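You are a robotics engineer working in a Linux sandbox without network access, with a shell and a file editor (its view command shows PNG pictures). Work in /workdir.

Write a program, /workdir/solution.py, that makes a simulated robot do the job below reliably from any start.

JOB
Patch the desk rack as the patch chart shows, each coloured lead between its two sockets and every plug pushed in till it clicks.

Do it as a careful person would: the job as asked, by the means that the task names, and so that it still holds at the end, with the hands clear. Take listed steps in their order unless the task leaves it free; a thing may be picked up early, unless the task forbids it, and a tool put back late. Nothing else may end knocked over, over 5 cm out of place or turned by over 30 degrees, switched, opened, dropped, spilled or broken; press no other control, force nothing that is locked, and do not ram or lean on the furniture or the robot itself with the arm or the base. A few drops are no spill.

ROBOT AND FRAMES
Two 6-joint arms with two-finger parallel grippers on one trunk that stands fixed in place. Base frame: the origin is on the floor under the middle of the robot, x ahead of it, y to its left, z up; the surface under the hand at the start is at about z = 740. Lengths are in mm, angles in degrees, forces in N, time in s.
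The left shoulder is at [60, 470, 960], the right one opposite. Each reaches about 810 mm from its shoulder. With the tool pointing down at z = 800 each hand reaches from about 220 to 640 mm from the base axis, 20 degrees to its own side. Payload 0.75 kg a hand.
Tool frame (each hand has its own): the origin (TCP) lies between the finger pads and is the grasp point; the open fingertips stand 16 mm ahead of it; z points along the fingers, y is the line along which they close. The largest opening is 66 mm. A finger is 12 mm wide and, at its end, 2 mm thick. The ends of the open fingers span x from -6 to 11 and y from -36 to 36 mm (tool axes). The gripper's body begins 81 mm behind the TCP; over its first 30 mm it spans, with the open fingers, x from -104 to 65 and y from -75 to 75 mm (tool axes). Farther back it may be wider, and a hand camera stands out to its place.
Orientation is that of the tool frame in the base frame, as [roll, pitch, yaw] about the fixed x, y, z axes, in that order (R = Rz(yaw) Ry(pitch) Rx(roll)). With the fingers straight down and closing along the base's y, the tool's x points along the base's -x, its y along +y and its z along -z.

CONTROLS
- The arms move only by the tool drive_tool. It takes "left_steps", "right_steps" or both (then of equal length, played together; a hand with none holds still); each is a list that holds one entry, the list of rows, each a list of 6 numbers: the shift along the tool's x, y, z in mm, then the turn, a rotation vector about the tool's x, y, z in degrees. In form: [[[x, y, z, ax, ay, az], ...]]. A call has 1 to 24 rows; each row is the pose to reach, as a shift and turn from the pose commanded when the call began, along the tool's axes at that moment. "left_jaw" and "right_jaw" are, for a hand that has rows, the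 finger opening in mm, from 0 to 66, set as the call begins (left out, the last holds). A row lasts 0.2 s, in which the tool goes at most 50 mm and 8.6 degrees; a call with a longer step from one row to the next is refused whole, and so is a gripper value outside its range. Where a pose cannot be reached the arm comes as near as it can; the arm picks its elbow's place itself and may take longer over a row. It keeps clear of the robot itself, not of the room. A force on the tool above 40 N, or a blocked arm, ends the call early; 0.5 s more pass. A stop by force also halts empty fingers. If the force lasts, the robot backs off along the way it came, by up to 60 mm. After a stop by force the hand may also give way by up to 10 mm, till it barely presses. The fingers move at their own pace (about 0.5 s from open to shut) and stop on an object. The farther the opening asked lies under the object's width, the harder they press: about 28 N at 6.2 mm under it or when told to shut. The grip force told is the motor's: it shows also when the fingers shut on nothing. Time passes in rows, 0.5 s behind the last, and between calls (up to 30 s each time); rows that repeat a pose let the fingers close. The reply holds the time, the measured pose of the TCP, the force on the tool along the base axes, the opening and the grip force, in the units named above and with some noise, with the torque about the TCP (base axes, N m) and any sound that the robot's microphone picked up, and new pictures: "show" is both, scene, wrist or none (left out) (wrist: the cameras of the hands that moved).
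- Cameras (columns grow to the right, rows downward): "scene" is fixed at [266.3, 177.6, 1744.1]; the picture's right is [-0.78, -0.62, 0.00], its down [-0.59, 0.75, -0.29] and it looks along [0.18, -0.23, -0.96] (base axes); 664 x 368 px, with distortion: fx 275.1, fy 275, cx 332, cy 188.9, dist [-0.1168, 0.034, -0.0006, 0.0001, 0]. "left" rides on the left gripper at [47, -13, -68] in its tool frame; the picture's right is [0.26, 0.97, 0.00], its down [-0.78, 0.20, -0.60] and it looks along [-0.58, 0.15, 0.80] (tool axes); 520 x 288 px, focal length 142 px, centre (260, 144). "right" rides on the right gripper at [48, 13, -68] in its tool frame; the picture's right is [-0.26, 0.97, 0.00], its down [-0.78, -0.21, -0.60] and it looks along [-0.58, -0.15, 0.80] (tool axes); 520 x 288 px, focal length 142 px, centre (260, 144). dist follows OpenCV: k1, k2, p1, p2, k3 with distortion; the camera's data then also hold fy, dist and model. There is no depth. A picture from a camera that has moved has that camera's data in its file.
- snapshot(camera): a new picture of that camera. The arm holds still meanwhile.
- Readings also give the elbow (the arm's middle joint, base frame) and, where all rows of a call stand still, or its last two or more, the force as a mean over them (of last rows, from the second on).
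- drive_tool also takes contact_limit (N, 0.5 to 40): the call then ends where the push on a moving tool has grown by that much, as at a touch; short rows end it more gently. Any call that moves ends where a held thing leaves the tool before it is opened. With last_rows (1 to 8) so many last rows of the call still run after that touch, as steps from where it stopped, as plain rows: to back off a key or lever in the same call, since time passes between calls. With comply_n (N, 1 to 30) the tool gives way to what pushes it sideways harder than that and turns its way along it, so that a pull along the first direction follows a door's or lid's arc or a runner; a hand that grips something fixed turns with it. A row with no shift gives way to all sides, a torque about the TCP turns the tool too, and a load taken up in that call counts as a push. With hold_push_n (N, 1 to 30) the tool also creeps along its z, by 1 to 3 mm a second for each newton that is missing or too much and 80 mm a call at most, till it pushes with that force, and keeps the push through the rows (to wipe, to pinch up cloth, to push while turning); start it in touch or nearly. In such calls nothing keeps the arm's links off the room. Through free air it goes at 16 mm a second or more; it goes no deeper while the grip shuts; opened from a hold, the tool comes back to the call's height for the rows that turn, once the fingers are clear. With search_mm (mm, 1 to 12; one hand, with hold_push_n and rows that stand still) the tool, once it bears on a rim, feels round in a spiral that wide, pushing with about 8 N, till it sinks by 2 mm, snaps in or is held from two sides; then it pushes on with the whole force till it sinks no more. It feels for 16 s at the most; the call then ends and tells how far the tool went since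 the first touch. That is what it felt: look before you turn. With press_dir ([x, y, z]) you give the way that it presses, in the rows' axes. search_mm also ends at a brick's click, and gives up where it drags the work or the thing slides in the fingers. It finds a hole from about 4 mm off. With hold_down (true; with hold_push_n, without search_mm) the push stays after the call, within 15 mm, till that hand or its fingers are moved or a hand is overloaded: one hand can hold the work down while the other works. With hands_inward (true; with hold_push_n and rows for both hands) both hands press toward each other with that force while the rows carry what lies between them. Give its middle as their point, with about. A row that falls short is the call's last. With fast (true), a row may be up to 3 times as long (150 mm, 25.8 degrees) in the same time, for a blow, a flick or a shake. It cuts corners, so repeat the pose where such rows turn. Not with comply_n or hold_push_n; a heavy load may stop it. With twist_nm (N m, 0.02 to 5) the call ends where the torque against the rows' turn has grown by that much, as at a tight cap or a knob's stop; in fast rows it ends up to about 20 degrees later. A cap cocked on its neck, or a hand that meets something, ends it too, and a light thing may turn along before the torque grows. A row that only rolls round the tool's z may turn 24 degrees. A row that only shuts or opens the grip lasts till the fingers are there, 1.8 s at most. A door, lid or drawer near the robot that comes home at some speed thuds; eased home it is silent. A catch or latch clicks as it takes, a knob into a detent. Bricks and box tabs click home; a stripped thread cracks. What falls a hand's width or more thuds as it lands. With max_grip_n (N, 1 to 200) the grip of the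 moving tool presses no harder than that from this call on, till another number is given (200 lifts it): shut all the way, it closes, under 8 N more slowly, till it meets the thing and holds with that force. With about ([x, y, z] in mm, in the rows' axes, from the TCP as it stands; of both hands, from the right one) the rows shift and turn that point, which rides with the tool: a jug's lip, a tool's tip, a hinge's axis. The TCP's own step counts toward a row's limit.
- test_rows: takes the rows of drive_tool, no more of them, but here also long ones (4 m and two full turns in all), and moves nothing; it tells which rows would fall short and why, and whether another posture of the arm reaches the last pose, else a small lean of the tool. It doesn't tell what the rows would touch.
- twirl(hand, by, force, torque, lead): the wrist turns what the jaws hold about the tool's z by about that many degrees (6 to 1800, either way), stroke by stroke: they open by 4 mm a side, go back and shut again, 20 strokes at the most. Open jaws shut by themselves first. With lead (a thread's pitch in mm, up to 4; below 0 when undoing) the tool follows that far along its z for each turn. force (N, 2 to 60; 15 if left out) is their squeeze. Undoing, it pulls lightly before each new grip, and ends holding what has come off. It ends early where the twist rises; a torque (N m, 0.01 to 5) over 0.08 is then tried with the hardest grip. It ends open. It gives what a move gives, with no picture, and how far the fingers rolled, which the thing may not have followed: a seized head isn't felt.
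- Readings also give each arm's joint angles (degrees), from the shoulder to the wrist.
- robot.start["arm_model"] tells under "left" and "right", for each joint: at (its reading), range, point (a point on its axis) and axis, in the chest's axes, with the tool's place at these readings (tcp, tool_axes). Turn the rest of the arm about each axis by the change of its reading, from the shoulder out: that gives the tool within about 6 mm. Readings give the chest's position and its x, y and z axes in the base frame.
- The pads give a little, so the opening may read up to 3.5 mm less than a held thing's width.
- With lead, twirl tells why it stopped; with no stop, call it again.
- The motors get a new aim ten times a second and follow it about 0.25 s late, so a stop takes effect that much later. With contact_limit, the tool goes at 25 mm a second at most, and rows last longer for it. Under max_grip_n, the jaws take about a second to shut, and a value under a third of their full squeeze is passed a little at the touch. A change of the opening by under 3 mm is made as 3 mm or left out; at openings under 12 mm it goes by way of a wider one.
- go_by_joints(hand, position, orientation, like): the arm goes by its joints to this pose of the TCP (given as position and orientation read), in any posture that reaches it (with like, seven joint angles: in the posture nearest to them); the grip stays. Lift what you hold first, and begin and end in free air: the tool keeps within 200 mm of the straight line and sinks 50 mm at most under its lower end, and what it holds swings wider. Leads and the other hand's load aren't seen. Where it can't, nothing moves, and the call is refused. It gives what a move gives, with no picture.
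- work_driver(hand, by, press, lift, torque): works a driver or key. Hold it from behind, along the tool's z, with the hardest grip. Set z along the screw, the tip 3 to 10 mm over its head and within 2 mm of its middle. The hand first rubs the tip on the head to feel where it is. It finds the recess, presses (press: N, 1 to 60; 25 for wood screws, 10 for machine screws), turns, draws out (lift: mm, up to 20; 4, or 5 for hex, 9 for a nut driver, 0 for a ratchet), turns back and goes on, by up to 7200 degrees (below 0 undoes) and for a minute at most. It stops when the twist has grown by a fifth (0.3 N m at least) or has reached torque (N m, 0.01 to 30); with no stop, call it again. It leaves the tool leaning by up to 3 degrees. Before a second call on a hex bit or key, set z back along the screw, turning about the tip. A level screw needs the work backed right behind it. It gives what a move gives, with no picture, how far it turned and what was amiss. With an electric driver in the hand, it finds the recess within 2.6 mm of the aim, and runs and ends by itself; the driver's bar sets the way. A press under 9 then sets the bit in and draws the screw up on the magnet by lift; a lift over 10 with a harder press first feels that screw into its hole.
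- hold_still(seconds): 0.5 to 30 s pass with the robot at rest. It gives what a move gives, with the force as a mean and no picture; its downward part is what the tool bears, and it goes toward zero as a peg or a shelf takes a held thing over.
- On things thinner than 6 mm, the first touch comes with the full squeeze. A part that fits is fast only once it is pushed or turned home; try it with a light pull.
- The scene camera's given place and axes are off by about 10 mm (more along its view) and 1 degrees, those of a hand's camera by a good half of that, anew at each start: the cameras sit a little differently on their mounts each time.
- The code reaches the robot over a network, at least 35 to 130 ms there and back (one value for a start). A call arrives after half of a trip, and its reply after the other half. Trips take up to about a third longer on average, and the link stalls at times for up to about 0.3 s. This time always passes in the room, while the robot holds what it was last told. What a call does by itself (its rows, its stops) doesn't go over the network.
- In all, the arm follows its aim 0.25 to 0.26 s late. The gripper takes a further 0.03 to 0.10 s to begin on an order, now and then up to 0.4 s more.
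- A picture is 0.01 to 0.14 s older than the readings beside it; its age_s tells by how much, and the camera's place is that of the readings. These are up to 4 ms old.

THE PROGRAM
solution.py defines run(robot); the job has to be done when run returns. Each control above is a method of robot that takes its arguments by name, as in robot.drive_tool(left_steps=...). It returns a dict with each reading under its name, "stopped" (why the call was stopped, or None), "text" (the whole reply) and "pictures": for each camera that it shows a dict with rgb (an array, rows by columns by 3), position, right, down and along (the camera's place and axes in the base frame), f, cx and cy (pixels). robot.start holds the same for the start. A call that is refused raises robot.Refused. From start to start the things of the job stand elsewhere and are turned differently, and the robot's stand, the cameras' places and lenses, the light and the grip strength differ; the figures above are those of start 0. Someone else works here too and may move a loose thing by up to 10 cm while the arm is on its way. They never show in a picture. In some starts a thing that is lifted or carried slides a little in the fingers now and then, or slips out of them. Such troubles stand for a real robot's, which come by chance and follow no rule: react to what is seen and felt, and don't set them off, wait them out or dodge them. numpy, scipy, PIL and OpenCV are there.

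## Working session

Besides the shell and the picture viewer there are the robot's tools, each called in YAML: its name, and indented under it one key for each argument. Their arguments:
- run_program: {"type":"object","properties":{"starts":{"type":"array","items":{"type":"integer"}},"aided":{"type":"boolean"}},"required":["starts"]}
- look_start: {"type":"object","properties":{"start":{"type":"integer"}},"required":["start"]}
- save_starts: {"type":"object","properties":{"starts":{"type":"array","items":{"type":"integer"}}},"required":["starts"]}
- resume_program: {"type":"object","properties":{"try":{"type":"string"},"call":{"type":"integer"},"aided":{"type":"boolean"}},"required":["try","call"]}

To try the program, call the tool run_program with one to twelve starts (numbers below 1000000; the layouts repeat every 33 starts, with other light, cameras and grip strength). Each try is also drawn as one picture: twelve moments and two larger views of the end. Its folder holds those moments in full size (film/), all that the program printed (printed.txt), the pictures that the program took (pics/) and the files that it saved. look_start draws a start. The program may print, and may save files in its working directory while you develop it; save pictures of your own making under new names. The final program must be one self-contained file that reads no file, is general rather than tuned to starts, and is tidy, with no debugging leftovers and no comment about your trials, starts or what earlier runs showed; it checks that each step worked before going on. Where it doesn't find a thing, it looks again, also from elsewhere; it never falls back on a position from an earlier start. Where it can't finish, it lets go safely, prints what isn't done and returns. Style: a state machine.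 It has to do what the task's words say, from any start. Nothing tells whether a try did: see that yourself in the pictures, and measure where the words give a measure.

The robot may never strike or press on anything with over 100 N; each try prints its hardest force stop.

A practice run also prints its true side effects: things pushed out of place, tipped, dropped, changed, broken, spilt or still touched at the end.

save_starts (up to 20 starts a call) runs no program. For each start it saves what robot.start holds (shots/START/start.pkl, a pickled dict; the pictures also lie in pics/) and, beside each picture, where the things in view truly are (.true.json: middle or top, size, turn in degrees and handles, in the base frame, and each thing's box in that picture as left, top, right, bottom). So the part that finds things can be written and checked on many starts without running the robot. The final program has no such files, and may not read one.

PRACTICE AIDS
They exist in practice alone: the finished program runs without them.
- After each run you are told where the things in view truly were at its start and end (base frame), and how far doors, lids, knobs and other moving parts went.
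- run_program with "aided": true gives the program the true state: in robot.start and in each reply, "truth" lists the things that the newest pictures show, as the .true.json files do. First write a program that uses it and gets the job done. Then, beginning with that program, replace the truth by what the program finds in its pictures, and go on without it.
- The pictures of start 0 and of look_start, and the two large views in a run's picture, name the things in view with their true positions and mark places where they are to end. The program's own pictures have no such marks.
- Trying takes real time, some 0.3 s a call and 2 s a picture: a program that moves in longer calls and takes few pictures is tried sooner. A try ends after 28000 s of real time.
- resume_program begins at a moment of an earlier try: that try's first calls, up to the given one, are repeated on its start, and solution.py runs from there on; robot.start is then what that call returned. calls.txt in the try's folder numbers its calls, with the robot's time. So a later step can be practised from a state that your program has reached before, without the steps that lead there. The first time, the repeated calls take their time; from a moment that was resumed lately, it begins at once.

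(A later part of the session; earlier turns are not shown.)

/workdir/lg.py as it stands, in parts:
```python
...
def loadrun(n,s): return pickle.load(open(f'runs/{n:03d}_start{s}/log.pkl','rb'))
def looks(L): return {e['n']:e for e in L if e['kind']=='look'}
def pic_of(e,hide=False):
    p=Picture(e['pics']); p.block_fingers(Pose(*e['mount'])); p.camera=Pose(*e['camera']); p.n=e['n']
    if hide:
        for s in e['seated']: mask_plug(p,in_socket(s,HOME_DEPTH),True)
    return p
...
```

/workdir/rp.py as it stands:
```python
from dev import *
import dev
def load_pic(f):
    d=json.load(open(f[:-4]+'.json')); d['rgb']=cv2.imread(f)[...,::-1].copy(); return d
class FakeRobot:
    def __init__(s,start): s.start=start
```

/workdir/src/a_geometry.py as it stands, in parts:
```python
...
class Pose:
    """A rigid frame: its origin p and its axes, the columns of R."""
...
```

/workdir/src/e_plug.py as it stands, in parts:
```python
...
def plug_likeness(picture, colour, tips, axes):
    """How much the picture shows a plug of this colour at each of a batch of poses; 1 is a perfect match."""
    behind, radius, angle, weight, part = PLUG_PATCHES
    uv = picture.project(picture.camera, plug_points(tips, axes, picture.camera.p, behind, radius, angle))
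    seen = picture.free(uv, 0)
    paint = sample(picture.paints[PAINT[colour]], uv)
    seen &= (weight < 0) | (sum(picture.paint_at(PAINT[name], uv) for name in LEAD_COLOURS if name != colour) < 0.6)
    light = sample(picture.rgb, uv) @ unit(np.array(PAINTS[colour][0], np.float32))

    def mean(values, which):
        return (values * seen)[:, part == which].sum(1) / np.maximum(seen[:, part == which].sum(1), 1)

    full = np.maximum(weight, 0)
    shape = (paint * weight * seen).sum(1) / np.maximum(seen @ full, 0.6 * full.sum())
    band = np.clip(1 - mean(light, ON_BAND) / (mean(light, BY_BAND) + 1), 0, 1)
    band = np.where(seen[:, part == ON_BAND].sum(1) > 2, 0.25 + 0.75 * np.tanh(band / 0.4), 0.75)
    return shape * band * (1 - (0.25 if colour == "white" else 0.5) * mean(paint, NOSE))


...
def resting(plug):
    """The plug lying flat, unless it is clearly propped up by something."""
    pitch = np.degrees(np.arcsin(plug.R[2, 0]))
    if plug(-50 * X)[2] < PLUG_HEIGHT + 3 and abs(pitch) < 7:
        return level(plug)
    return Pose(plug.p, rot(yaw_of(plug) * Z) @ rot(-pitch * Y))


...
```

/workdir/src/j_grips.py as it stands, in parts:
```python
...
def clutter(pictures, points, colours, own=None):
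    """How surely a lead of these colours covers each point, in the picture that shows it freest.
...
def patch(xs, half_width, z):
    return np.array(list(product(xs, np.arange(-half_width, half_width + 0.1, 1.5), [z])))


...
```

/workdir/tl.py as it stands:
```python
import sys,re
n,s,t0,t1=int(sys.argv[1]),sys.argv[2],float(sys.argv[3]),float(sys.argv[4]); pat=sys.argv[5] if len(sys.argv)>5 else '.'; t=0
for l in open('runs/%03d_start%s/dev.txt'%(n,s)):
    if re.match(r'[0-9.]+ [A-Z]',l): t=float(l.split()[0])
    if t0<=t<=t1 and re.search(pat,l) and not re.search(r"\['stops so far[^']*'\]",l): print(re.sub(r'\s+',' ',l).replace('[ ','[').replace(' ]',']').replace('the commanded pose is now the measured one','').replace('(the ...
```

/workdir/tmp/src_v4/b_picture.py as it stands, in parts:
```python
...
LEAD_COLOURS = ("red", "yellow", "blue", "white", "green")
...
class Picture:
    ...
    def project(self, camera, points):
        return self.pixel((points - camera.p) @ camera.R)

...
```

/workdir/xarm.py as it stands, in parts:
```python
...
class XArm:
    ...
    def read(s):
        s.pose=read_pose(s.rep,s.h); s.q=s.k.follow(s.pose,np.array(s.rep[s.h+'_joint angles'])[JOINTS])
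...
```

View /workdir/tmp/m.png

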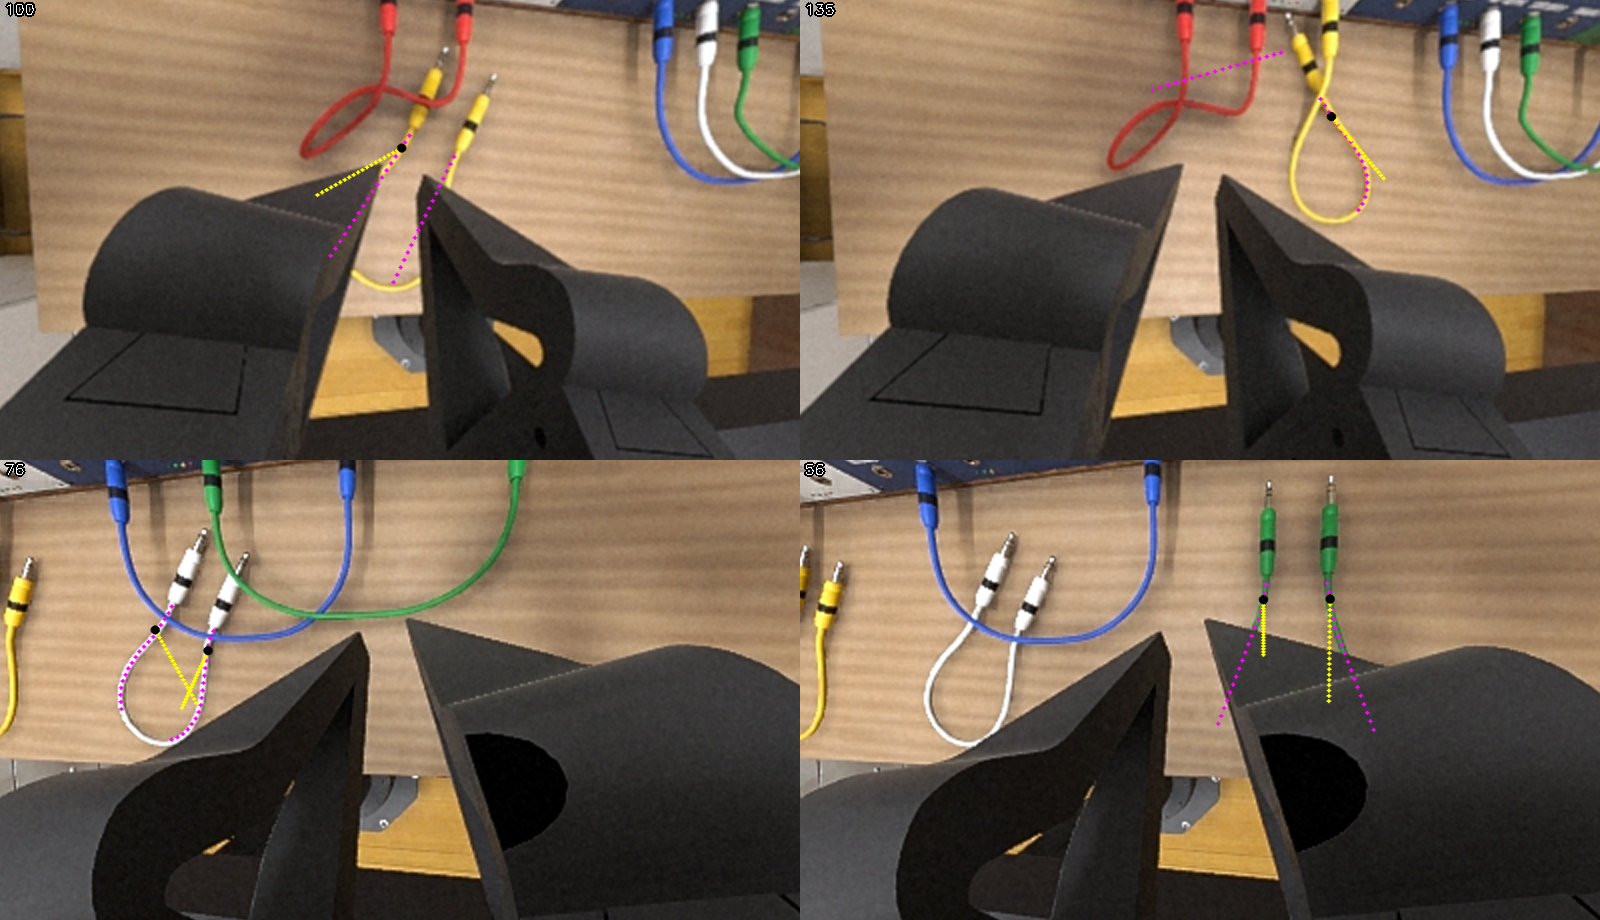

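run_program:
  starts: [0,1,7,9,11,17,19,32]
  aided: true

```text
start 0: the program ran to its end; ended at 1326 s after 475 calls; force stops 0; side effects: none; picture: runs/012_start0/film.png
truly, at the start (base frame, mm): red patch lead middle [356.0, 104.0, 744.0]; red patch plug middle [482.0, 100.0, 747.0], turned -104.0 degrees; red patch plug middle [469.0, 49.0, 747.0], turned -104.0 degrees; yellow patch lead middle [345.0, 232.0, 744.0]; yellow patch plug middle [469.0, 208.0, 747.0], turned -113.0 degrees; yellow patch plug middle [449.0, 160.0, 747.0], turned -113.0 degrees; blue patch lead middle [362.0, -219.0, 744.0]; blue patch plug middle [488.0, -202.0, 747.0], turned -94.0 degrees; blue patch plug middle [484.0, -254.0, 747.0], turned -94.0 degrees; white patch lead middle [343.0, -17.0, 744.0]; white patch plug middle [463.0, -57.0, 747.0], turned -120.0 degrees; white patch plug middle [437.0, -102.0, 747.0], turned -120.0 degrees; green patch lead middle [356.0, -354.0, 744.0]; green patch plug middle [481.0, -331.0, 747.0], turned -91.0 degrees; green patch plug middle [479.0, -383.0, 747.0], turned -91.0 degrees
truly, at the end (base frame, mm): red patch lead middle [414.0, 220.0, 761.0]; red patch plug middle [537.0, 250.0, 774.0], turned -90.0 degrees; red patch plug middle [537.0, 184.0, 774.0], turned -90.0 degrees; yellow patch lead middle [421.0, 91.0, 774.0]; yellow patch plug middle [537.0, 116.0, 774.0], turned -91.0 degrees; yellow patch plug middle [537.0, 40.0, 774.0], turned 90.0 degrees; blue patch lead middle [301.0, -282.0, 744.0]; blue patch plug middle [405.0, -256.0, 747.0], turned -91.0 degrees; blue patch plug middle [436.0, -269.0, 747.0], turned -77.0 degrees; white patch lead middle [430.0, -182.0, 762.0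]; white patch plug middle [537.0, -61.0, 774.0], turned -88.0 degrees; white patch plug middle [537.0, -303.0, 774.0], turned -91.0 degrees; green patch lead middle [432.0, -240.0, 764.0]; green patch plug middle [537.0, -111.0, 774.0], turned -88.0 degrees; green patch plug middle [537.0, -369.0, 774.0], turned -92.0 degrees
survey ended early: stopped in row 6 (left hand): the held thing left the tool; the commanded pose is now the measured one
survey ended early: stopped in row 7 (left hand): the held thing left the tool; the commanded pose is now the measured one
survey ended early: stopped in row 7 (left hand): the held thing left the tool; the commanded pose is now the measured one
blue plug for socket 6: drag ended early: out of reach
blue plug for socket 6: withdraw ended early: out of reach
blue plug for socket 6: withdraw ended early: out of reach
blue plug for socket 6: withdraw ended early: out of reach
blue plug for socket 6: drag ended early: out of reach
blue plug for socket 6: drag ended early: out of reach
blue plug for socket 6: withdraw ended early: out of reach
blue plug for socket 6: withdraw ended early: out of reach
blue plug for socket 6: withdraw ended early: out of reach
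blue plug for socket 6: withdraw ended early: out of reach
blue plug for socket 6: withdraw ended early: out of reach
blue plug for socket 10: drag ended early: out of reach
blue plug for socket 10: drag ended early: out of reach
blue plug for socket 10: drag ended early: out of reach
blue plug for socket 10: drag ended early: out of reach
blue plug for socket 10: drag ended early: out of reach
Not done or not confirmed: blue plug in socket 6, blue plug in socket 10

start 1: the program ran to its end; ended at 3939 s after 1292 calls; force stops 0; side effects: none; picture: runs/012_start1/film.png
truly, at the start (base frame, mm): red patch lead middle [296.0, 206.0, 745.0]; red patch plug middle [419.0, 211.0, 747.0], turned -98.0 degrees; red patch plug middle [417.0, 164.0, 747.0], turned -99.0 degrees; yellow patch lead middle [335.0, 286.0, 745.0]; yellow patch plug middle [457.0, 319.0, 747.0], turned -86.0 degrees; yellow patch plug middle [461.0, 269.0, 747.0], turned -87.0 degrees; blue patch lead middle [345.0, -96.0, 744.0]; blue patch plug middle [459.0, -41.0, 747.0], turned -77.0 degrees; blue patch plug middle [471.0, -92.0, 747.0], turned -76.0 degrees; white patch lead middle [360.0, 78.0, 744.0]; white patch plug middle [481.0, 115.0, 747.0], turned -85.0 degrees; white patch plug middle [485.0, 63.0, 747.0], turned -85.0 degrees; green patch lead middle [350.0, -302.0, 744.0]; green patch plug middle [452.0, -227.0, 747.0], turned -65.0 degrees; green patch plug middle [474.0, -274.0, 747.0], turned -65.0 degrees
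truly, at the end (base frame, mm): red patch lead middle [391.0, 298.0, 755.0]; red patch plug middle [537.0, 350.0, 774.0], turned -89.0 degrees; red patch plug middle [475.0, 180.0, 748.0], turned -124.0 degrees; yellow patch lead middle [427.0, 198.0, 765.0]; yellow patch plug middle [537.0, 216.0, 774.0], turned 90.0 degrees; yellow patch plug middle [537.0, 141.0, 774.0], turned 89.0 degrees; blue patch lead middle [276.0, -128.0, 743.0]; blue patch plug middle [401.0, -85.0, 747.0], turned -79.0 degrees; blue patch plug middle [385.0, -107.0, 747.0], turned -66.0 degrees; white patch lead middle [429.0, -82.0, 764.0]; white patch plug middle [537.0, 39.0, 774.0], turned -88.0 degrees; white patch plug middle [537.0, -203.0, 774.0], turned -91.0 degrees; green patch lead middle [433.0, -139.0, 768.0]; green patch plug middle [537.0, -11.0, 774.0], turned -88.0 degrees; green patch plug middle [537.0, -269.0, 774.0], turned -92.0 degrees
survey ended early: stopped in row 4 (right hand): the held thing left the tool; the commanded pose is now the measured one
red plug for socket 3: lay_down ended early: it found no way there; nothing moved
red plug for socket 3: lift ended early: stopped in row 10 (left hand): the held thing left the tool; the commanded pose is now the measured one
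red plug for socket 2: lift ended early: stopped in row 7 (left hand): the held thing left the tool; the commanded pose is now the measured one
red plug for socket 2: lay_down ended early: it found no way there; nothing moved
red plug for socket 2: lift ended early: stopped in row 8 (left hand): the held thing left the tool; the commanded pose is now the measured one
blue plug for socket 6: drag ended early: out of reach
blue plug for socket 6: withdraw ended early: out of reach
blue plug for socket 6: withdraw ended early: out of reach
blue plug for socket 6: withdraw ended early: out of reach
blue plug for socket 6: drag ended early: out of reach
blue plug for socket 10: drag ended early: out of reach
blue plug for socket 6: drag ended early: out of reach
blue plug for socket 10: drag ended early: out of reach
blue plug for socket 10: drag ended early: out of reach
blue plug for socket 10: drag ended early: out of reach
survey ended early: stopped in row 4 (left hand): the held thing left the tool; the commanded pose is now the measured one
red plug for socket 2: lift ended early: stopped in row 10 (left hand): the held thing left the tool; the commanded pose is now the measured one
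blue plug for socket 10: drag ended early: out of reach
yellow plug for socket 5: withdraw ended early: out of reach
yellow plug for socket 5: withdraw ended early: out of reach
yellow plug for socket 5: withdraw ended early: out of reach
yellow plug for socket 5: withdraw ended early: out of reach
Not done or not confirmed: red plug in socket 2, red plug in socket 3, yellow plug in socket 4, yellow plug in socket 5, blue plug in socket 6, white plug in socket 7, green plug in socket 8, blue plug in socket 10, white plug in socket 11, green plug in socket 12

start 7: the program ran to its end; ended at 1390 s after 505 calls; force stops 0; side effects: none; picture: runs/012_start7/film.png
truly, at the start (base frame, mm): red patch lead middle [292.0, 173.0, 744.0]; red patch plug middle [418.0, 182.0, 747.0], turned -98.0 degrees; red patch plug middle [411.0, 130.0, 747.0], turned -98.0 degrees; yellow patch lead middle [281.0, 357.0, 743.0]; yellow patch plug middle [406.0, 340.0, 747.0], turned -109.0 degrees; yellow patch plug middle [389.0, 291.0, 747.0], turned -109.0 degrees; blue patch lead middle [329.0, -130.0, 744.0]; blue patch plug middle [455.0, -115.0, 747.0], turned -95.0 degrees; blue patch plug middle [450.0, -167.0, 747.0], turned -95.0 degrees; white patch lead middle [320.0, 20.0, 744.0]; white patch plug middle [445.0, 42.0, 747.0], turned -92.0 degrees; white patch plug middle [443.0, -10.0, 747.0], turned -92.0 degrees; green patch lead middle [366.0, -252.0, 744.0]; green patch plug middle [493.0, -247.0, 747.0], turned -99.0 degrees; green patch plug middle [484.0, -298.0, 747.0], turned -99.0 degrees
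truly, at the end (base frame, mm): red patch lead middle [402.0, 247.0, 752.0]; red patch plug middle [536.0, 284.0, 774.0], turned -89.0 degrees; red patch plug middle [511.0, 165.0, 747.0], turned -112.0 degrees; yellow patch lead middle [414.0, 178.0, 763.0]; yellow patch plug middle [537.0, 216.0, 774.0], turned -90.0 degrees; yellow patch plug middle [537.0, 140.0, 774.0], turned -90.0 degrees; blue patch lead middle [286.0, -134.0, 743.0]; blue patch plug middle [415.0, -117.0, 747.0], turned -91.0 degrees; blue patch plug middle [403.0, -144.0, 747.0], turned -83.0 degrees; white patch lead middle [429.0, -82.0, 763.0]; white patch plug middle [537.0, 39.0, 774.0], turned -88.0 degrees; white patch plug middle [537.0, -203.0, 774.0], turned -91.0 degrees; green patch lead middle [432.0, -139.0, 768.0]; green patch plug middle [537.0, -11.0, 774.0], turned -88.0 degrees; green patch plug middle [536.0, -269.0, 774.0], turned -92.0 degrees
red plug for socket 2: drag ended early: out of reach
red plug for socket 2: withdraw ended early: out of reach
red plug for socket 2: withdraw ended early: out of reach
red plug for socket 2: drag ended early: out of reach
red plug for socket 2: withdraw ended early: out of reach
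red plug for socket 2: drag ended early: out of reach
red plug for socket 2: withdraw ended early: out of reach
red plug for socket 2: drag ended early: out of reach
red plug for socket 2: drag ended early: out of reach
red plug for socket 2: withdraw ended early: out of reach
red plug for socket 2: lift ended early: stopped in row 9 (left hand): the held thing left the tool; the commanded pose is now the measured one
blue plug for socket 6: drag ended early: out of reach
blue plug for socket 6: withdraw ended early: out of reach
blue plug for socket 6: withdraw ended early: out of reach
blue plug for socket 6: withdraw ended early: out of reach
blue plug for socket 6: withdraw ended early: out of reach
blue plug for socket 6: drag ended early: out of reach
blue plug for socket 6: withdraw ended early: out of reach
blue plug for socket 6: withdraw ended early: out of reach
blue plug for socket 6: withdraw ended early: out of reach
blue plug for socket 6: withdraw ended early: out of reach
blue plug for socket 10: drag ended early: out of reach
blue plug for socket 10: withdraw ended early: out of reach
blue plug for socket 10: withdraw ended early: out of reach
blue plug for socket 10: withdraw ended early: out of reach
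blue plug for socket 10: withdraw ended early: out of reach
blue plug for socket 10: drag ended early: out of reach
blue plug for socket 10: drag ended early: out of reach
Not done or not confirmed: red plug in socket 2, blue plug in socket 6, blue plug in socket 10

start 9: the program ran to its end; ended at 1236 s after 429 calls; force stops 4, the hardest at 40 N; side effects: none; picture: runs/012_start9/film.png
truly, at the start (base frame, mm): red patch lead middle [295.0, 104.0, 744.0]; red patch plug middle [400.0, 167.0, 747.0], turned -71.0 degrees; red patch plug middle [423.0, 122.0, 747.0], turned -71.0 degrees; yellow patch lead middle [297.0, 256.0, 744.0]; yellow patch plug middle [390.0, 341.0, 747.0], turned -59.0 degrees; yellow patch plug middle [416.0, 296.0, 747.0], turned -59.0 degrees; blue patch lead middle [275.0, -91.0, 744.0]; blue patch plug middle [392.0, -38.0, 747.0], turned -78.0 degrees; blue patch plug middle [398.0, -91.0, 747.0], turned -75.0 degrees; white patch lead middle [291.0, 43.0, 746.0]; white patch plug middle [412.0, 79.0, 747.0], turned -86.0 degrees; white patch plug middle [418.0, 20.0, 747.0], turned -88.0 degrees; green patch lead middle [296.0, -229.0, 748.0]; green patch plug middle [421.0, -205.0, 747.0], turned 107.0 degrees; green patch plug middle [400.0, -246.0, 748.0], turned 72.0 degrees
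truly, at the end (base frame, mm): red patch lead middle [363.0, 319.0, 761.0]; red patch plug middle [486.0, 350.0, 774.0], turned -90.0 degrees; red patch plug middle [486.0, 284.0, 774.0], turned -91.0 degrees; yellow patch lead middle [335.0, 155.0, 753.0]; yellow patch plug middle [382.0, 293.0, 747.0], turned -31.0 degrees; yellow patch plug middle [487.0, 140.0, 774.0], turned -90.0 degrees; blue patch lead middle [272.0, -89.0, 744.0]; blue patch plug middle [392.0, -38.0, 747.0], turned -78.0 degrees; blue patch plug middle [395.0, -89.0, 747.0], turned -76.0 degrees; white patch lead middle [380.0, -83.0, 764.0]; white patch plug middle [487.0, 39.0, 774.0], turned -88.0 degrees; white patch plug middle [487.0, -204.0, 774.0], turned -90.0 degrees; green patch lead middle [376.0, -283.0, 775.0]; green patch plug middle [473.0, -215.0, 753.0], turned 138.0 degrees; green patch plug middle [486.0, -270.0, 773.0], turned 90.0 degrees
stopped in row 7 (right hand): the held thing left the tool; the commanded pose is now the measured one
blue plug for socket 6: drag ended early: out of reach
blue plug for socket 6: drag ended early: out of reach
blue plug for socket 6: drag ended early: out of reach
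blue plug for socket 6: drag ended early: out of reach
blue plug for socket 6: drag ended early: out of reach
blue plug for socket 10: drag ended early: out of reach
blue plug for socket 10: withdraw ended early: out of reach
blue plug for socket 10: withdraw ended early: out of reach
blue plug for socket 10: withdraw ended early: out of reach
blue plug for socket 10: the fingers shut to 0.0 mm on its cable
blue plug for socket 10: withdraw ended early: out of reach
blue plug for socket 10: withdraw ended early: out of reach
white plug for socket 11: the fingers don't get down round it
green plug for socket 8: approach ended early: stopped in row 19 (right hand): the force on the tool passed its limit at 40 N (the readings are from after the stop); the commanded pose is now the measured one
green plug for socket 8: approach ended early: stopped in row 19 (right hand): the force on the tool passed its limit at 40 N (the readings are from after the stop); the commanded pose is now the measured one
green plug for socket 8: approach ended early: stopped in row 18 (right hand): the force on the tool passed its limit at 40 N (the readings are from after the stop); the commanded pose is now the measured one
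green plug for socket 8: the fingers don't get down round it
green plug for socket 8: approach ended early: stopped in row 18 (right hand): the force on the tool passed its limit at 40 N (the readings are from after the stop); the commanded pose is now the measured one
green plug for socket 8: the fingers don't get down round it
green plug for socket 8: the fingers shut to 0.0 mm on its cable
green plug for socket 8: the fingers shut to 0.0 mm on its cable
yellow plug for socket 4: drag ended early: out of reach
yellow plug for socket 4: withdraw ended early: out of reach
yellow plug for socket 4: withdraw ended early: out of reach
yellow plug for socket 4: withdraw ended early: out of reach
yellow plug for socket 4: withdraw ended early: out of reach
yellow plug for socket 4: withdraw ended early: out of reach
yellow plug for socket 4: the fingers shut to 0.0 mm on its cable
Not done or not confirmed: yellow plug in socket 4, blue plug in socket 6, green plug in socket 8, blue plug in socket 10

start 11: the program ran to its end; ended at 2288 s after 669 calls; force stops 0; side effects: none; picture: runs/012_start11/film.png
truly, at the start (base frame, mm): red patch lead middle [328.0, 109.0, 744.0]; red patch plug middle [454.0, 113.0, 747.0], turned -100.0 degrees; red patch plug middle [445.0, 61.0, 747.0], turned -100.0 degrees; yellow patch lead middle [363.0, 359.0, 744.0]; yellow patch plug middle [487.0, 337.0, 747.0], turned -112.0 degrees; yellow patch plug middle [468.0, 288.0, 747.0], turned -112.0 degrees; blue patch lead middle [350.0, -260.0, 750.0]; blue patch plug middle [321.0, -131.0, 747.0], turned -1.0 degrees; blue patch plug middle [442.0, -151.0, 748.0], turned -30.0 degrees; white patch lead middle [333.0, -8.0, 744.0]; white patch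 plug middle [459.0, -5.0, 747.0], turned -100.0 degrees; white patch plug middle [450.0, -56.0, 747.0], turned -100.0 degrees; green patch lead middle [342.0, -246.0, 744.0]; green patch plug middle [471.0, -229.0, 747.0], turned -94.0 degrees; green patch plug middle [459.0, -281.0, 747.0], turned -92.0 degrees
truly, at the end (base frame, mm): red patch lead middle [399.0, 282.0, 753.0]; red patch plug middle [537.0, 300.0, 774.0], turned -90.0 degrees; red patch plug middle [505.0, 224.0, 747.0], turned -99.0 degrees; yellow patch lead middle [422.0, 129.0, 769.0]; yellow patch plug middle [537.0, 166.0, 774.0], turned 91.0 degrees; yellow patch plug middle [537.0, 91.0, 773.0], turned 88.0 degrees; blue patch lead middle [330.0, 25.0, 741.0]; blue patch plug middle [537.0, 40.0, 773.0], turned -89.0 degrees; white patch lead middle [428.0, -133.0, 764.0]; white patch plug middle [536.0, -11.0, 774.0], turned -88.0 degrees; white patch plug middle [537.0, -253.0, 774.0], turned -92.0 degrees; green patch lead middle [433.0, -190.0, 764.0]; green patch plug middle [537.0, -61.0, 774.0], turned -88.0 degrees; green patch plug middle [536.0, -319.0, 774.0], turned -92.0 degrees
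The left hand's camera doesn't make out the rack.
No plug that is still wanted shows on the desk.
No plug that is still wanted shows on the desk.
No plug that is still wanted shows on the desk.
Not done or not confirmed: red plug in socket 3, blue plug in socket 10

start 17: the program ran to its end; ended at 1707 s after 565 calls; force stops 0; side effects: none; picture: runs/012_start17/film.png
truly, at the start (base frame, mm): red patch lead middle [292.0, 71.0, 744.0]; red patch plug middle [418.0, 64.0, 747.0], turned -105.0 degrees; red patch plug middle [405.0, 14.0, 747.0], turned -105.0 degrees; yellow patch lead middle [248.0, 195.0, 744.0]; yellow patch plug middle [369.0, 231.0, 747.0], turned -85.0 degrees; yellow patch plug middle [374.0, 179.0, 747.0], turned -85.0 degrees; blue patch lead middle [292.0, -156.0, 744.0]; blue patch plug middle [420.0, -201.0, 747.0], turned -119.0 degrees; blue patch plug middle [371.0, -246.0, 747.0], turned -123.0 degrees; white patch lead middle [310.0, -178.0, 750.0]; white patch plug middle [356.0, -62.0, 747.0], turned -36.0 degrees; white patch plug middle [428.0, -108.0, 748.0], turned -50.0 degrees; green patch lead middle [311.0, -327.0, 744.0]; green patch plug middle [437.0, -321.0, 747.0], turned -99.0 degrees; green patch plug middle [429.0, -372.0, 747.0], turned -99.0 degrees
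truly, at the end (base frame, mm): red patch lead middle [349.0, 233.0, 751.0]; red patch plug middle [487.0, 250.0, 774.0], turned -90.0 degrees; red patch plug middle [455.0, 182.0, 747.0], turned -94.0 degrees; yellow patch lead middle [373.0, 81.0, 771.0]; yellow patch plug middle [487.0, 116.0, 774.0], turned 90.0 degrees; yellow patch plug middle [487.0, 41.0, 774.0], turned 89.0 degrees; blue patch lead middle [258.0, -170.0, 744.0]; blue patch plug middle [369.0, -208.0, 747.0], turned -122.0 degrees; blue patch plug middle [368.0, -240.0, 747.0], turned -113.0 degrees; white patch lead middle [379.0, -182.0, 769.0]; white patch plug middle [487.0, -61.0, 774.0], turned -88.0 degrees; white patch plug middle [487.0, -303.0, 774.0], turned -92.0 degrees; green patch lead middle [383.0, -240.0, 766.0]; green patch plug middle [487.0, -111.0, 774.0], turned -88.0 degrees; green patch plug middle [486.0, -369.0, 774.0], turned -92.0 degrees
blue plug for socket 6: drag ended early: out of reach
blue plug for socket 6: withdraw ended early: out of reach
blue plug for socket 6: drag ended early: out of reach
blue plug for socket 6: drag ended early: out of reach
blue plug for socket 6: withdraw ended early: out of reach
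blue plug for socket 6: drag ended early: out of reach
green plug for socket 8: the fingers don't get down round it
survey ended early: stopped in row 8 (right hand): the held thing left the tool; the commanded pose is now the measured one
blue plug for socket 10: drag ended early: out of reach
blue plug for socket 10: drag ended early: out of reach
blue plug for socket 10: drag ended early: out of reach
blue plug for socket 10: drag ended early: out of reach
blue plug for socket 10: drag ended early: out of reach
Not done or not confirmed: red plug in socket 3, blue plug in socket 6, blue plug in socket 10

start 19: the program ran to its end; ended at 1068 s after 379 calls; force stops 0; side effects: none; picture: runs/012_start19/film.png
truly, at the start (base frame, mm): red patch lead middle [368.0, 255.0, 744.0]; red patch plug middle [488.0, 213.0, 747.0], turned -121.0 degrees; red patch plug middle [461.0, 169.0, 747.0], turned -121.0 degrees; yellow patch lead middle [267.0, 344.0, 743.0]; yellow patch plug middle [392.0, 319.0, 747.0], turned -113.0 degrees; yellow patch plug middle [370.0, 273.0, 747.0], turned -112.0 degrees; blue patch lead middle [328.0, -130.0, 748.0]; blue patch plug middle [454.0, -103.0, 747.0], turned 108.0 degrees; blue patch plug middle [432.0, -143.0, 748.0], turned 72.0 degrees; white patch lead middle [353.0, -45.0, 746.0]; white patch plug middle [445.0, 36.0, 747.0], turned -65.0 degrees; white patch plug middle [484.0, -19.0, 747.0], turned -68.0 degrees; green patch lead middle [301.0, -198.0, 744.0]; green patch plug middle [424.0, -172.0, 747.0], turned -90.0 degrees; green patch plug middle [424.0, -224.0, 747.0], turned -90.0 degrees
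truly, at the end (base frame, mm): red patch lead middle [414.0, 318.0, 761.0]; red patch plug middle [537.0, 350.0, 774.0], turned -90.0 degrees; red patch plug middle [537.0, 284.0, 774.0], turned -90.0 degrees; yellow patch lead middle [414.0, 179.0, 760.0]; yellow patch plug middle [537.0, 216.0, 774.0], turned -90.0 degrees; yellow patch plug middle [537.0, 140.0, 774.0], turned -90.0 degrees; blue patch lead middle [283.0, -90.0, 743.0]; blue patch plug middle [400.0, -97.0, 747.0], turned -108.0 degrees; blue patch plug middle [403.0, -154.0, 747.0], turned -110.0 degrees; white patch lead middle [429.0, -82.0, 763.0]; white patch plug middle [537.0, 39.0, 774.0], turned -88.0 degrees; white patch plug middle [537.0, -203.0, 774.0], turned -91.0 degrees; green patch lead middle [433.0, -140.0, 767.0]; green patch plug middle [537.0, -11.0, 774.0], turned -88.0 degrees; green patch plug middle [537.0, -269.0, 774.0], turned -92.0 degrees
blue plug for socket 6: drag ended early: out of reach
blue plug for socket 6: drag ended early: out of reach
blue plug for socket 6: drag ended early: out of reach
blue plug for socket 6: drag ended early: out of reach
blue plug for socket 6: drag ended early: out of reach
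white plug for socket 11: the fingers don't get down round it
blue plug for socket 10: drag ended early: out of reach
blue plug for socket 10: withdraw ended early: out of reach
blue plug for socket 10: withdraw ended early: out of reach
blue plug for socket 10: withdraw ended early: out of reach
blue plug for socket 10: withdraw ended early: out of reach
blue plug for socket 10: drag ended early: out of reach
blue plug for socket 10: withdraw ended early: out of reach
Not done or not confirmed: blue plug in socket 6, blue plug in socket 10

start 32: the program ran to its end; ended at 1989 s after 706 calls; force stops 0; side effects: none; picture: runs/012_start32/film.png
truly, at the start (base frame, mm): red patch lead middle [342.0, 243.0, 744.0]; red patch plug middle [470.0, 217.0, 747.0], turned -111.0 degrees; red patch plug middle [444.0, 177.0, 747.0], turned -110.0 degrees; yellow patch lead middle [302.0, 251.0, 748.0]; yellow patch plug middle [416.0, 307.0, 747.0], turned -76.0 degrees; yellow patch plug middle [427.0, 259.0, 749.0], turned -73.0 degrees; blue patch lead middle [328.0, -180.0, 747.0]; blue patch plug middle [429.0, -104.0, 747.0], turned -65.0 degrees; blue patch plug middle [453.0, -152.0, 747.0], turned -67.0 degrees; white patch lead middle [377.0, 111.0, 744.0]; white patch plug middle [493.0, 61.0, 747.0], turned -125.0 degrees; white patch plug middle [463.0, 19.0, 747.0], turned -125.0 degrees; green patch lead middle [343.0, -245.0, 744.0]; green patch plug middle [465.0, -211.0, 747.0], turned -86.0 degrees; green patch plug middle [468.0, -263.0, 747.0], turned -86.0 degrees
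truly, at the end (base frame, mm): red patch lead middle [416.0, 297.0, 765.0]; red patch plug middle [536.0, 349.0, 774.0], turned -89.0 degrees; red patch plug middle [536.0, 284.0, 774.0], turned -89.0 degrees; yellow patch lead middle [415.0, 187.0, 760.0]; yellow patch plug middle [537.0, 216.0, 774.0], turned -90.0 degrees; yellow patch plug middle [537.0, 140.0, 774.0], turned -91.0 degrees; blue patch lead middle [291.0, -277.0, 744.0]; blue patch plug middle [364.0, -181.0, 747.0], turned -48.0 degrees; blue patch plug middle [380.0, -191.0, 747.0], turned -36.0 degrees; white patch lead middle [392.0, 22.0, 751.0]; white patch plug middle [537.0, 40.0, 774.0], turned -90.0 degrees; white patch plug middle [482.0, -69.0, 747.0], turned -118.0 degrees; green patch lead middle [433.0, -139.0, 768.0]; green patch plug middle [537.0, -11.0, 774.0], turned -88.0 degrees; green patch plug middle [536.0, -269.0, 774.0], turned -92.0 degrees
blue plug for socket 6: drag ended early: out of reach
blue plug for socket 6: withdraw ended early: out of reach
blue plug for socket 6: withdraw ended early: out of reach
blue plug for socket 6: withdraw ended early: out of reach
blue plug for socket 6: drag ended early: out of reach
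blue plug for socket 6: withdraw ended early: out of reach
blue plug for socket 6: withdraw ended early: out of reach
yellow plug for socket 5: drag ended early: out of reach
yellow plug for socket 5: withdraw ended early: out of reach
yellow plug for socket 5: withdraw ended early: out of reach
yellow plug for socket 5: withdraw ended early: out of reach
yellow plug for socket 5: withdraw ended early: out of reach
yellow plug for socket 5: withdraw ended early: out of reach
yellow plug for socket 5: withdraw ended early: out of reach
white plug for socket 7: the fingers don't get down round it
green plug for socket 8: it isn't home
blue plug for socket 10: drag ended early: out of reach
blue plug for socket 10: drag ended early: out of reach
blue plug for socket 10: drag ended early: out of reach
blue plug for socket 10: drag ended early: out of reach
blue plug for socket 10: drag ended early: out of reach
Not done or not confirmed: blue plug in socket 6, blue plug in socket 10, white plug in socket 11
```

```bash
cd /workdir && python tl.py 12 0 0 420 'APPROACH|DRAG|GRASP|loose|FAIL|cable|way_out|free_spot|hop|!' | cut -c1-200 | head -60
```

```text
 loose [15, 16] r(-47,100,-14) r(-34,151,-14) y(-50,251,-25) y(-69,205,-22) b(-31,-196,-3) b(-27,-144,-3) w(-57,-17,-31) w(-84,-62,-31) g(-36,-323,-0) g(-34,-271,-0) 
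62.1 APPROACH right white->10 cost 0.01 obs 0.00 behind 42 spot -100 at [-83.71 -61.93] yaw -31 
76.7 GRASP right white->10 cost 0.01 obs 0.00 behind 42 spot -100 at [-84.07 -61.75] yaw -30 
 free_spot -100.0 (array([-45. , -100. , 7.03]), 0) 
 loose [21, 22] r(-35,152,-12) r(-47,100,-14) y(-50,253,-23) y(-69,204,-23) b(-31,-195,-2) b(-27,-144,-3) w(-42,-98,-1) w(-51,1,10) g(-36,-325,-2) g(-34,-271,-0) 
104.1 APPROACH left yellow->4 cost 0.36 obs 0.00 behind 42 spot 205 at [-68.91 204.21] yaw -23 
116.8 GRASP left yellow->4 cost 2.13 obs 1.80 behind 42 spot 205 at [-68.34 205.37] yaw -22 
 free_spot 205.39999999999998 (array([-45. , 205.4, 6.8]), 0) 
 loose [27, 28] r(-48,100,-14) r(-35,151,-15) y(-47,266,2) y(-46,206,-3) b(-31,-195,-2) b(-28,-144,-3) w(-43,-98,-1) w(-52,3,11) g(-36,-325,-3) g(-35,-271,0) 
145.0 APPROACH left red->1 cost 0.01 obs 0.00 behind 42 spot None at [-34.98 150.58] yaw -15 
158.6 GRASP left red->1 cost 1.19 obs 1.18 behind 42 spot None at [-34.71 149.91] yaw -14 
 ! 191.8 ['heard: snap'] 
 loose [37, 38] r(-71,109,-48) y(-42,278,-15) y(-68,229,-49) b(-27,-143,-3) b(-31,-195,-3) w(-42,-99,-2) w(-51,3,11) g(-36,-324,-2) g(-34,-271,-0) 
204.9 APPROACH right green->11 cost 0.73 obs 0.00 behind 42 spot None at [-35.64 -323.78] yaw -2 
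216.4 GRASP right green->11 cost 2.17 obs 1.43 behind 42 spot None at [-35.88 -324.44] yaw -1 
 ! 246.3 ['heard: snap'] 
 loose [47, 48] r(-71,110,-48) y(-42,279,-15) y(-68,228,-49) b(-31,-195,-2) b(-27,-143,-2) w(-51,3,12) w(-42,-99,-2) g(-5,-252,3) 
259.5 APPROACH left red->2 cost 0.76 obs 0.00 behind 49 spot 45 at [-71.43 109.62] yaw -48 
271.4 GRASP left red->2 cost 2.50 obs 1.89 behind 42 spot 45 at [-70.39 110.49] yaw -47 
 free_spot 45.0 (array([-45. , 45. , 6.82]), 0) 
 loose [53, 54] r(-73,66,-52) y(-42,279,-14) y(-68,228,-49) b(-27,-143,-3) b(-31,-196,-3) w(-42,-98,-1) w(-51,2,11) g(-4,-250,6) 
301.3 APPROACH left red->2 cost 9.26 obs 0.00 behind 49 spot 45 at [-73.47 65.6] yaw -52 
315.9 GRASP left red->2 cost 11.10 obs 1.85 behind 49 spot 45 at [-73.13 66.44] yaw -52 
 free_spot 45.0 (array([-45. , 45. , 6.8]), 0) 
 ! 345.4 ['heard: thud', 'stopped in row 6 (left hand): the held thing left the tool; '] 
 FAIL survey ended early: stopped in row 6 (left hand): the held thing left the tool;  
 loose [59, 60] r(-44,149,-30) y(-68,228,-49) y(-43,285,-10) b(-27,-144,-3) b(-31,-195,-3) w(-43,-98,-1) w(-51,2,11) g(-4,-250,6) 
350.0 APPROACH right white->6 cost 0.01 obs 0.00 behind 42 spot None at [-51.35 2.07] yaw 11 
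361.1 GRASP right white->6 cost 0.01 obs 0.00 behind 42 spot None at [-52.01 1.42] yaw 12 
 ! 390.8 ['heard: snap'] 
 loose [69, 70] r(-43,152,-28) y(-68,229,-49) y(-42,279,-14) b(-31,-194,-2) b(-27,-144,-3) g(-5,-252,4) w(-39,-115,-23) 
405.8 APPROACH left red->2 cost 0.20 obs 0.00 behind 42 spot 76 at [-43.45 151.85] yaw -28 
416.3 GRASP left red->2 cost 1.69 obs 1.49 behind 42 spot 76 at [-43.86 151.26] yaw -29 
```

```bash
cd /workdir && python lg.py 12 0 "15,21,27,37,53,59,69" 2 1.4 "(20,20,500,230)"; cat > tc2.py <<'EOF'
from lg import *
for run,s in ((12,0),(12,19)):
  L=loadrun(run,s); K=looks(L); last=None; k=0
  for f in L:
    if f['kind']=='plug' and f['state']=='approach' and f['n']!=last and k<14:
        last=f['n']; k+=1; p=pic_of(K[last]); plug=resting(Pose(*f['plug'])); c=f['colour']
        pts=plug(patch(np.arange(-88,0,2),3,4)); uv=p.project(p.camera,pts)
        own=c,plug(-np.arange(0,125,4)[:,None]*X)
        place=plug@Pose(-42*X)
        print(s,last,c,'across',{n[0]:round(70*clutter([p],pts,[n]),1) for n in LEAD_COLOURS if n!=c and clutter([p],pts,[n])>0},'below',{n[0]:round(25*clutter([p],place(patch(np.arange(-8, 8.1, 2), 15, -1.5)),[n],own),1) for n in LEAD_COLOURS if clutter([p],place(patch(np.arange(-8, 8.1, 2), 15, -1.5)),[n],own)>0})
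EOF
python tc2.py | sed 's/np.float64//g; s/np.float32//g'
```

```text
0 17 white across {} below {}
0 23 yellow across {'w': (1.8)} below {}
0 29 red across {'w': (1.2)} below {}
0 39 green across {'w': (1.4)} below {}
0 49 red across {'w': (1.9)} below {}
0 55 red across {'w': (1.8)} below {}
0 61 white across {} below {}
0 71 red across {'w': (1.5)} below {}
0 77 red across {'w': (1.3)} below {}
0 83 red across {'w': (1.9)} below {}
0 89 blue across {'w': (3.2)} below {'w': (0.9)}
0 93 blue across {'w': (4.6)} below {'w': (0.6)}
0 97 blue across {'w': (4.6)} below {'b': (0.6), 'w': (0.9)}
0 101 blue across {'w': (4.7)} below {'b': (0.9), 'w': (0.9)}
19 17 white across {} below {}
19 27 blue across {'w': (3.1)} below {'w': (0.6)}
19 31 yellow across {'w': (2.5)} below {}
19 41 blue across {'w': (2.9)} below {'w': (0.5)}
19 45 blue across {'w': (2.6)} below {'w': (0.5)}
19 49 blue across {'w': (2.9)} below {'w': (0.4)}
19 53 blue across {'w': (3.2)} below {'w': (0.4)}
19 57 white across {} below {}
19 63 green across {'w': (2.8)} below {}
19 73 green across {'w': (3.0)} below {}
19 83 yellow across {'w': (3.3)} below {}
19 87 yellow across {'w': (4.9)} below {'r': (2.2)}
19 91 red across {'w': (2.4)} below {}
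19 101 white across {} below {'b': (1.5), 'w': (1.0)}
```

View /workdir/tmp/m.png

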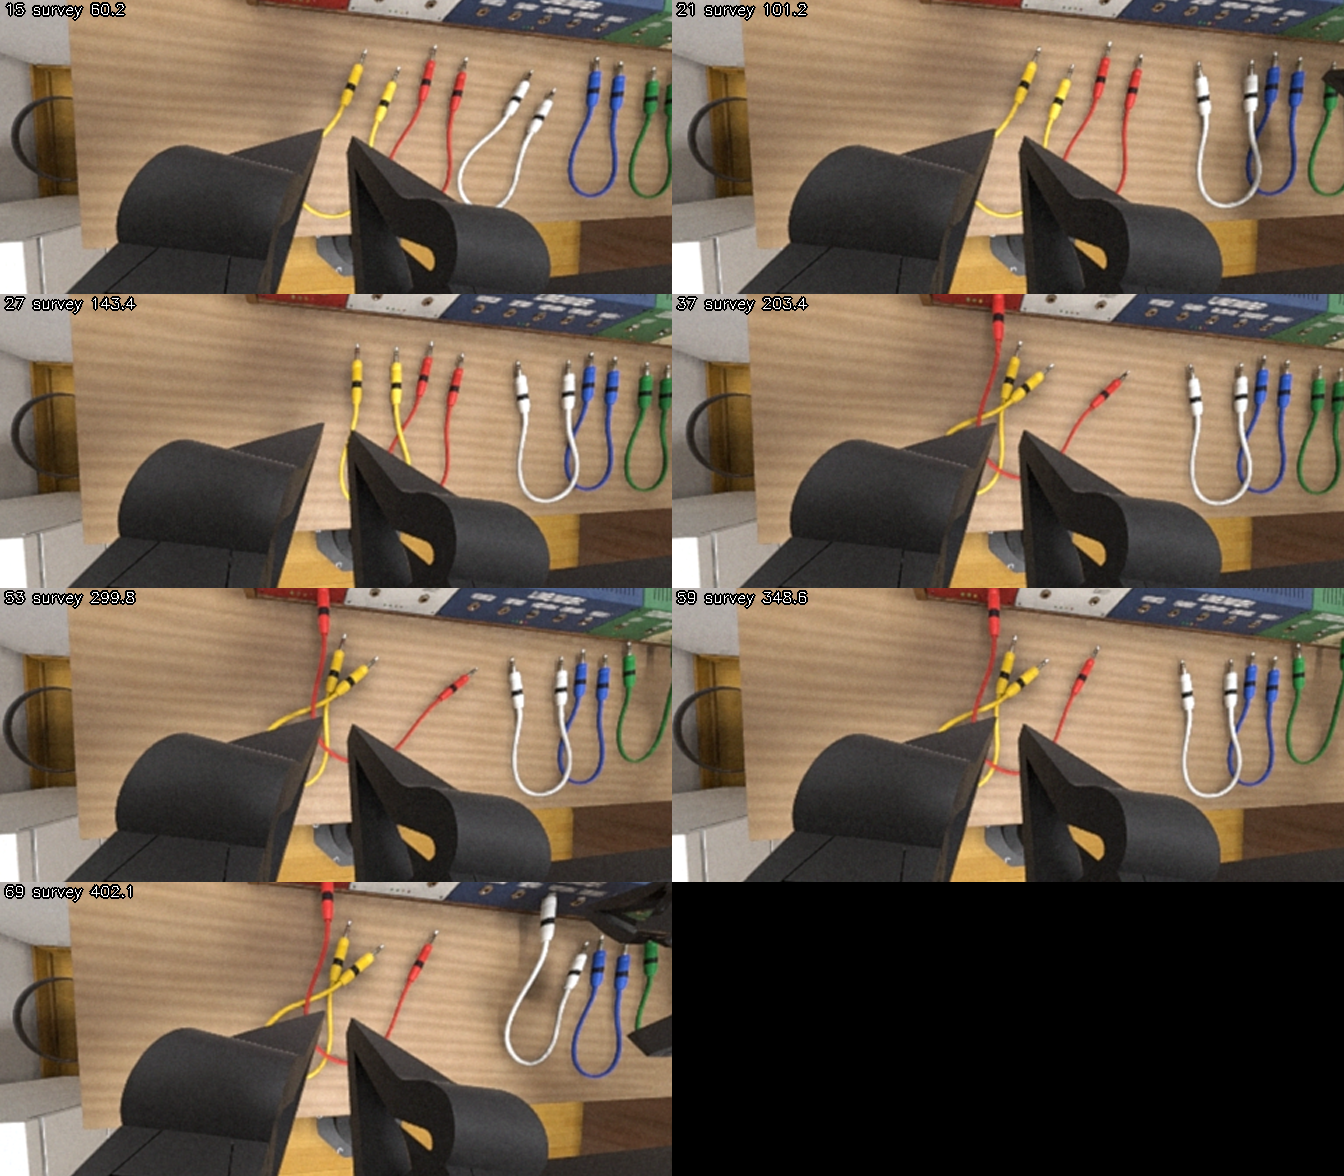

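```bash
cd /workdir && cat > od.py <<'EOF'
import sys,glob,re
only=sys.argv[2].split(',') if len(sys.argv)>2 else None
for d in sorted(glob.glob('runs/%03d_*'%int(sys.argv[1])),key=lambda d:int(d.split('start')[1])):
    if only and d.split('start')[1] not in only: continue
    T=open(d+'/dev.txt').read().split('\n'); out=[]; first=None; t=0
    for l in T:
        if re.match(r'[0-9.]+ [A-Z]',l): t=float(l.split()[0])
        if 'loose' in l and first is None: first=l.split(']',1)[1]
        m=re.search(r'(GRASP|DRAG) (\w+) (\w+)->(\d+).*spot (\S+) at \[ *(\S+) +(\S+) *\] yaw (\S+)',l)
        if m:
            yaw=int(m[8]); import math; y=float(m[7])-55*math.sin(math.radians(yaw))
            out.append('%s%s%.0f%s'%('D:' if m[1]=='DRAG' else '',m[3][0],y,'/%d'%yaw if abs(yaw)>32 else '')); cur=m
        if 'free_spot' in l: out[-1]+='~%.0f'%float(l.split()[1])
        if 'heard: snap' in l: out[-1]+='>%s'%cur[4]
        if 'heard: thud' in l or 'heard: pop' in l: out[-1]+='[%s@%.0f]'%('thud' if 'thud' in l else 'pop',t)
        if 'FAIL' in l and out:
            k=next((b for a,b in (('force','F'),('blocked','B'),('go in','in'),('get down','down'),('home','home'),('left the','slip'),('reach','reach'),('shut','shut'),('where it','gone'),('No plug','none'),('room','room'),('its socket','out'),('no way','way')) if a in l),'?')
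            if '!'+k not in out[-1]: out[-1]+='!%s@%.0f'%(k,t)
    out=[o for k,o in enumerate(out) if not (o.startswith('D:') and o.split('!')[0] in [p.split('!')[0] for p in out[:k]])]
    P=sorted(re.findall(r'(\w)\((-?\d+),(-?\d+),(-?\d+)\)',first or ''),key=lambda p:-int(p[2]))
    last=open(d+'/printed.txt').read().strip().split('\n')[-1][:40]
    print(d.split('_')[1],'t%.0f'%t,last); print('    ',' '.join(out))
EOF
python od.py 12 | sed -E 's/ D:b[^ ]*//g' | cut -c1-420
```

```text
start0 t1320 Not done or not confirmed: blue plug in 
     w-34~-100 y226~205 r163>1 g-323>11 r151/-47~45 r110/-52~45[thud@343]!slip@343 w-10>6 r178~76[thud@440]!slip@440 r191~76 r102/-52~45!slip@527 w-91~-105 w-103~-105 g-255>7 w-103>10 D:y270/-48 D:y351/-49 r344/45>2 y423/-53>4 D:y246/65 y184/109>3
start1 t3935 Not done or not confirmed: red plug in s
     g-320>11 g-238~-94!slip@167 w22~-50 w66>6 r174>1 r147/-56~45 r105/-53~45 r112/-50~45 r90/-56~45!way@519 r91/-56~45 r91/-56~45 r94/-55~45 r86/-58~45 r102/-52!slip@740 r109/-50~45 r95/-54~45 r88/-58~45 r93/-55~45 r91/-56~45 r89/-57~45 r87/-57~45 r92/-56~45 r81/-60!slip@1136 r87/-59~45 r89/-56~45 r106/-50~45 r90/-57~45 r86/-57~45 r83/-58~45 r97/-54~45 r90/-56~45 r90/-56~45 r89/-57~45 r87/-57~45 r102/-52~45 r91/-57~
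start7 t1384 Not done or not confirmed: red plug in s
     w3>6 y254~160 y285/34~210 D:r145!reach@236 D:r163!reach@276 y212~394 y226/-44~344 r163>2 r108/-53~155 r152~155 r152~155 r153~155 r152~155 r153!slip@754 r150~155 r151~155 y344>4 w-75~-105 g-284>7 g-241/-55>11 y297/57>3 w-106>10
start9 t1230 Not done or not confirmed: yellow plug i
     D:y249!reach@75 y291~410 r123!down@168 r122>1 g-282!slip@290 g-280>11 w43>6 y246/-39~189 r132/-51>2 y187>4 w-40!down@790 w-41~-200!F@848 g-262/46!down@922!F@943 g-264/47!down@975 D:g-264/47!shut@1008 D:g-264/43!shut@1046 w-206/-56>10 D:y281/57!reach@1138 D:y247/62!shut@1184
start11 t2283 Not done or not confirmed: red plug in s
     g-270>11 y304~160 y304~210 r125>1 r132/-58~45 r156/-36~45 r101/-54~45 r99/-55~45 r113/-50~45 r97/-55~45 r100/-54~45 r100/-54~45 r101/-54~45 r101/-54~45 r99/-54~45 r101/-53~45 r99/-54~45 r103/-53~45 r159/-33~45 r125/-41~45 r104/-52~45 r103/-52~45 r100/-54~250 w7>6 b-155/75>5 g-213~-144[thud@1424] g-200~-144 w-70>10 g-153/42>7 y202/-46>4 y165/61>3!none@2026
start17 t1701 Not done or not confirmed: red plug in s
     y238~160 g-310>11 y278~210 r128>1 r132/-56~45 r109/-54~45 r112/-51~45 r112/-51~45 r110/-52~45 r110/-53~45 r110/-52~45 r109/-52~45 r110/-52~45 r110/-52~45 r112/-50~45 r111/-51~45 r110/-51~45 r112/-51~45 r109/-51~45 r111/-50~45 r110/-51~45 r110/-51~45 r110/-51~250 w-15/54>6 g-253!down@1293 g-253~-94!slip@1348[thud@1356] w-40>10 y203/-42>4 y165/67>3 g-173/36>7
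start19 t1062 Not done or not confirmed: blue plug in 
     w-11>6 y237>4 w-61~-105 g-213>7 g-235/-60>11 D:y280/69 D:y219/88 r176>1 w-105!down@631 w-104>10 D:r127/-50 r168/-57>2 D:y281/87 y203/89>3
start32 t1981 Not done or not confirmed: blue plug in 
     g-304>11 w-13/-35~-55 r183>1 w12>6 r153/-48>2 w-68~-105 w-104~-105 w-105~-105 w-105~-105 w-107~-105 w-105~-105 w-103~-105 w-106~-105 w-104~-105 w-102~-105 w-104~-105 w-101~-105 w-104~-105 w-101~-105 w-102~-105 w-104~-105 w-104~-105 D:y326!reach@1137 w-105~-105 w-103~-105 w-103~-105 w-102~-105 w-106~-105 w-103~-105 w-103~-105 w-102~-105 w-97~-105 w-107~-105 w-102~-105 w-101!down@1600 g-238/36!home@1672>7 y284/51>
```

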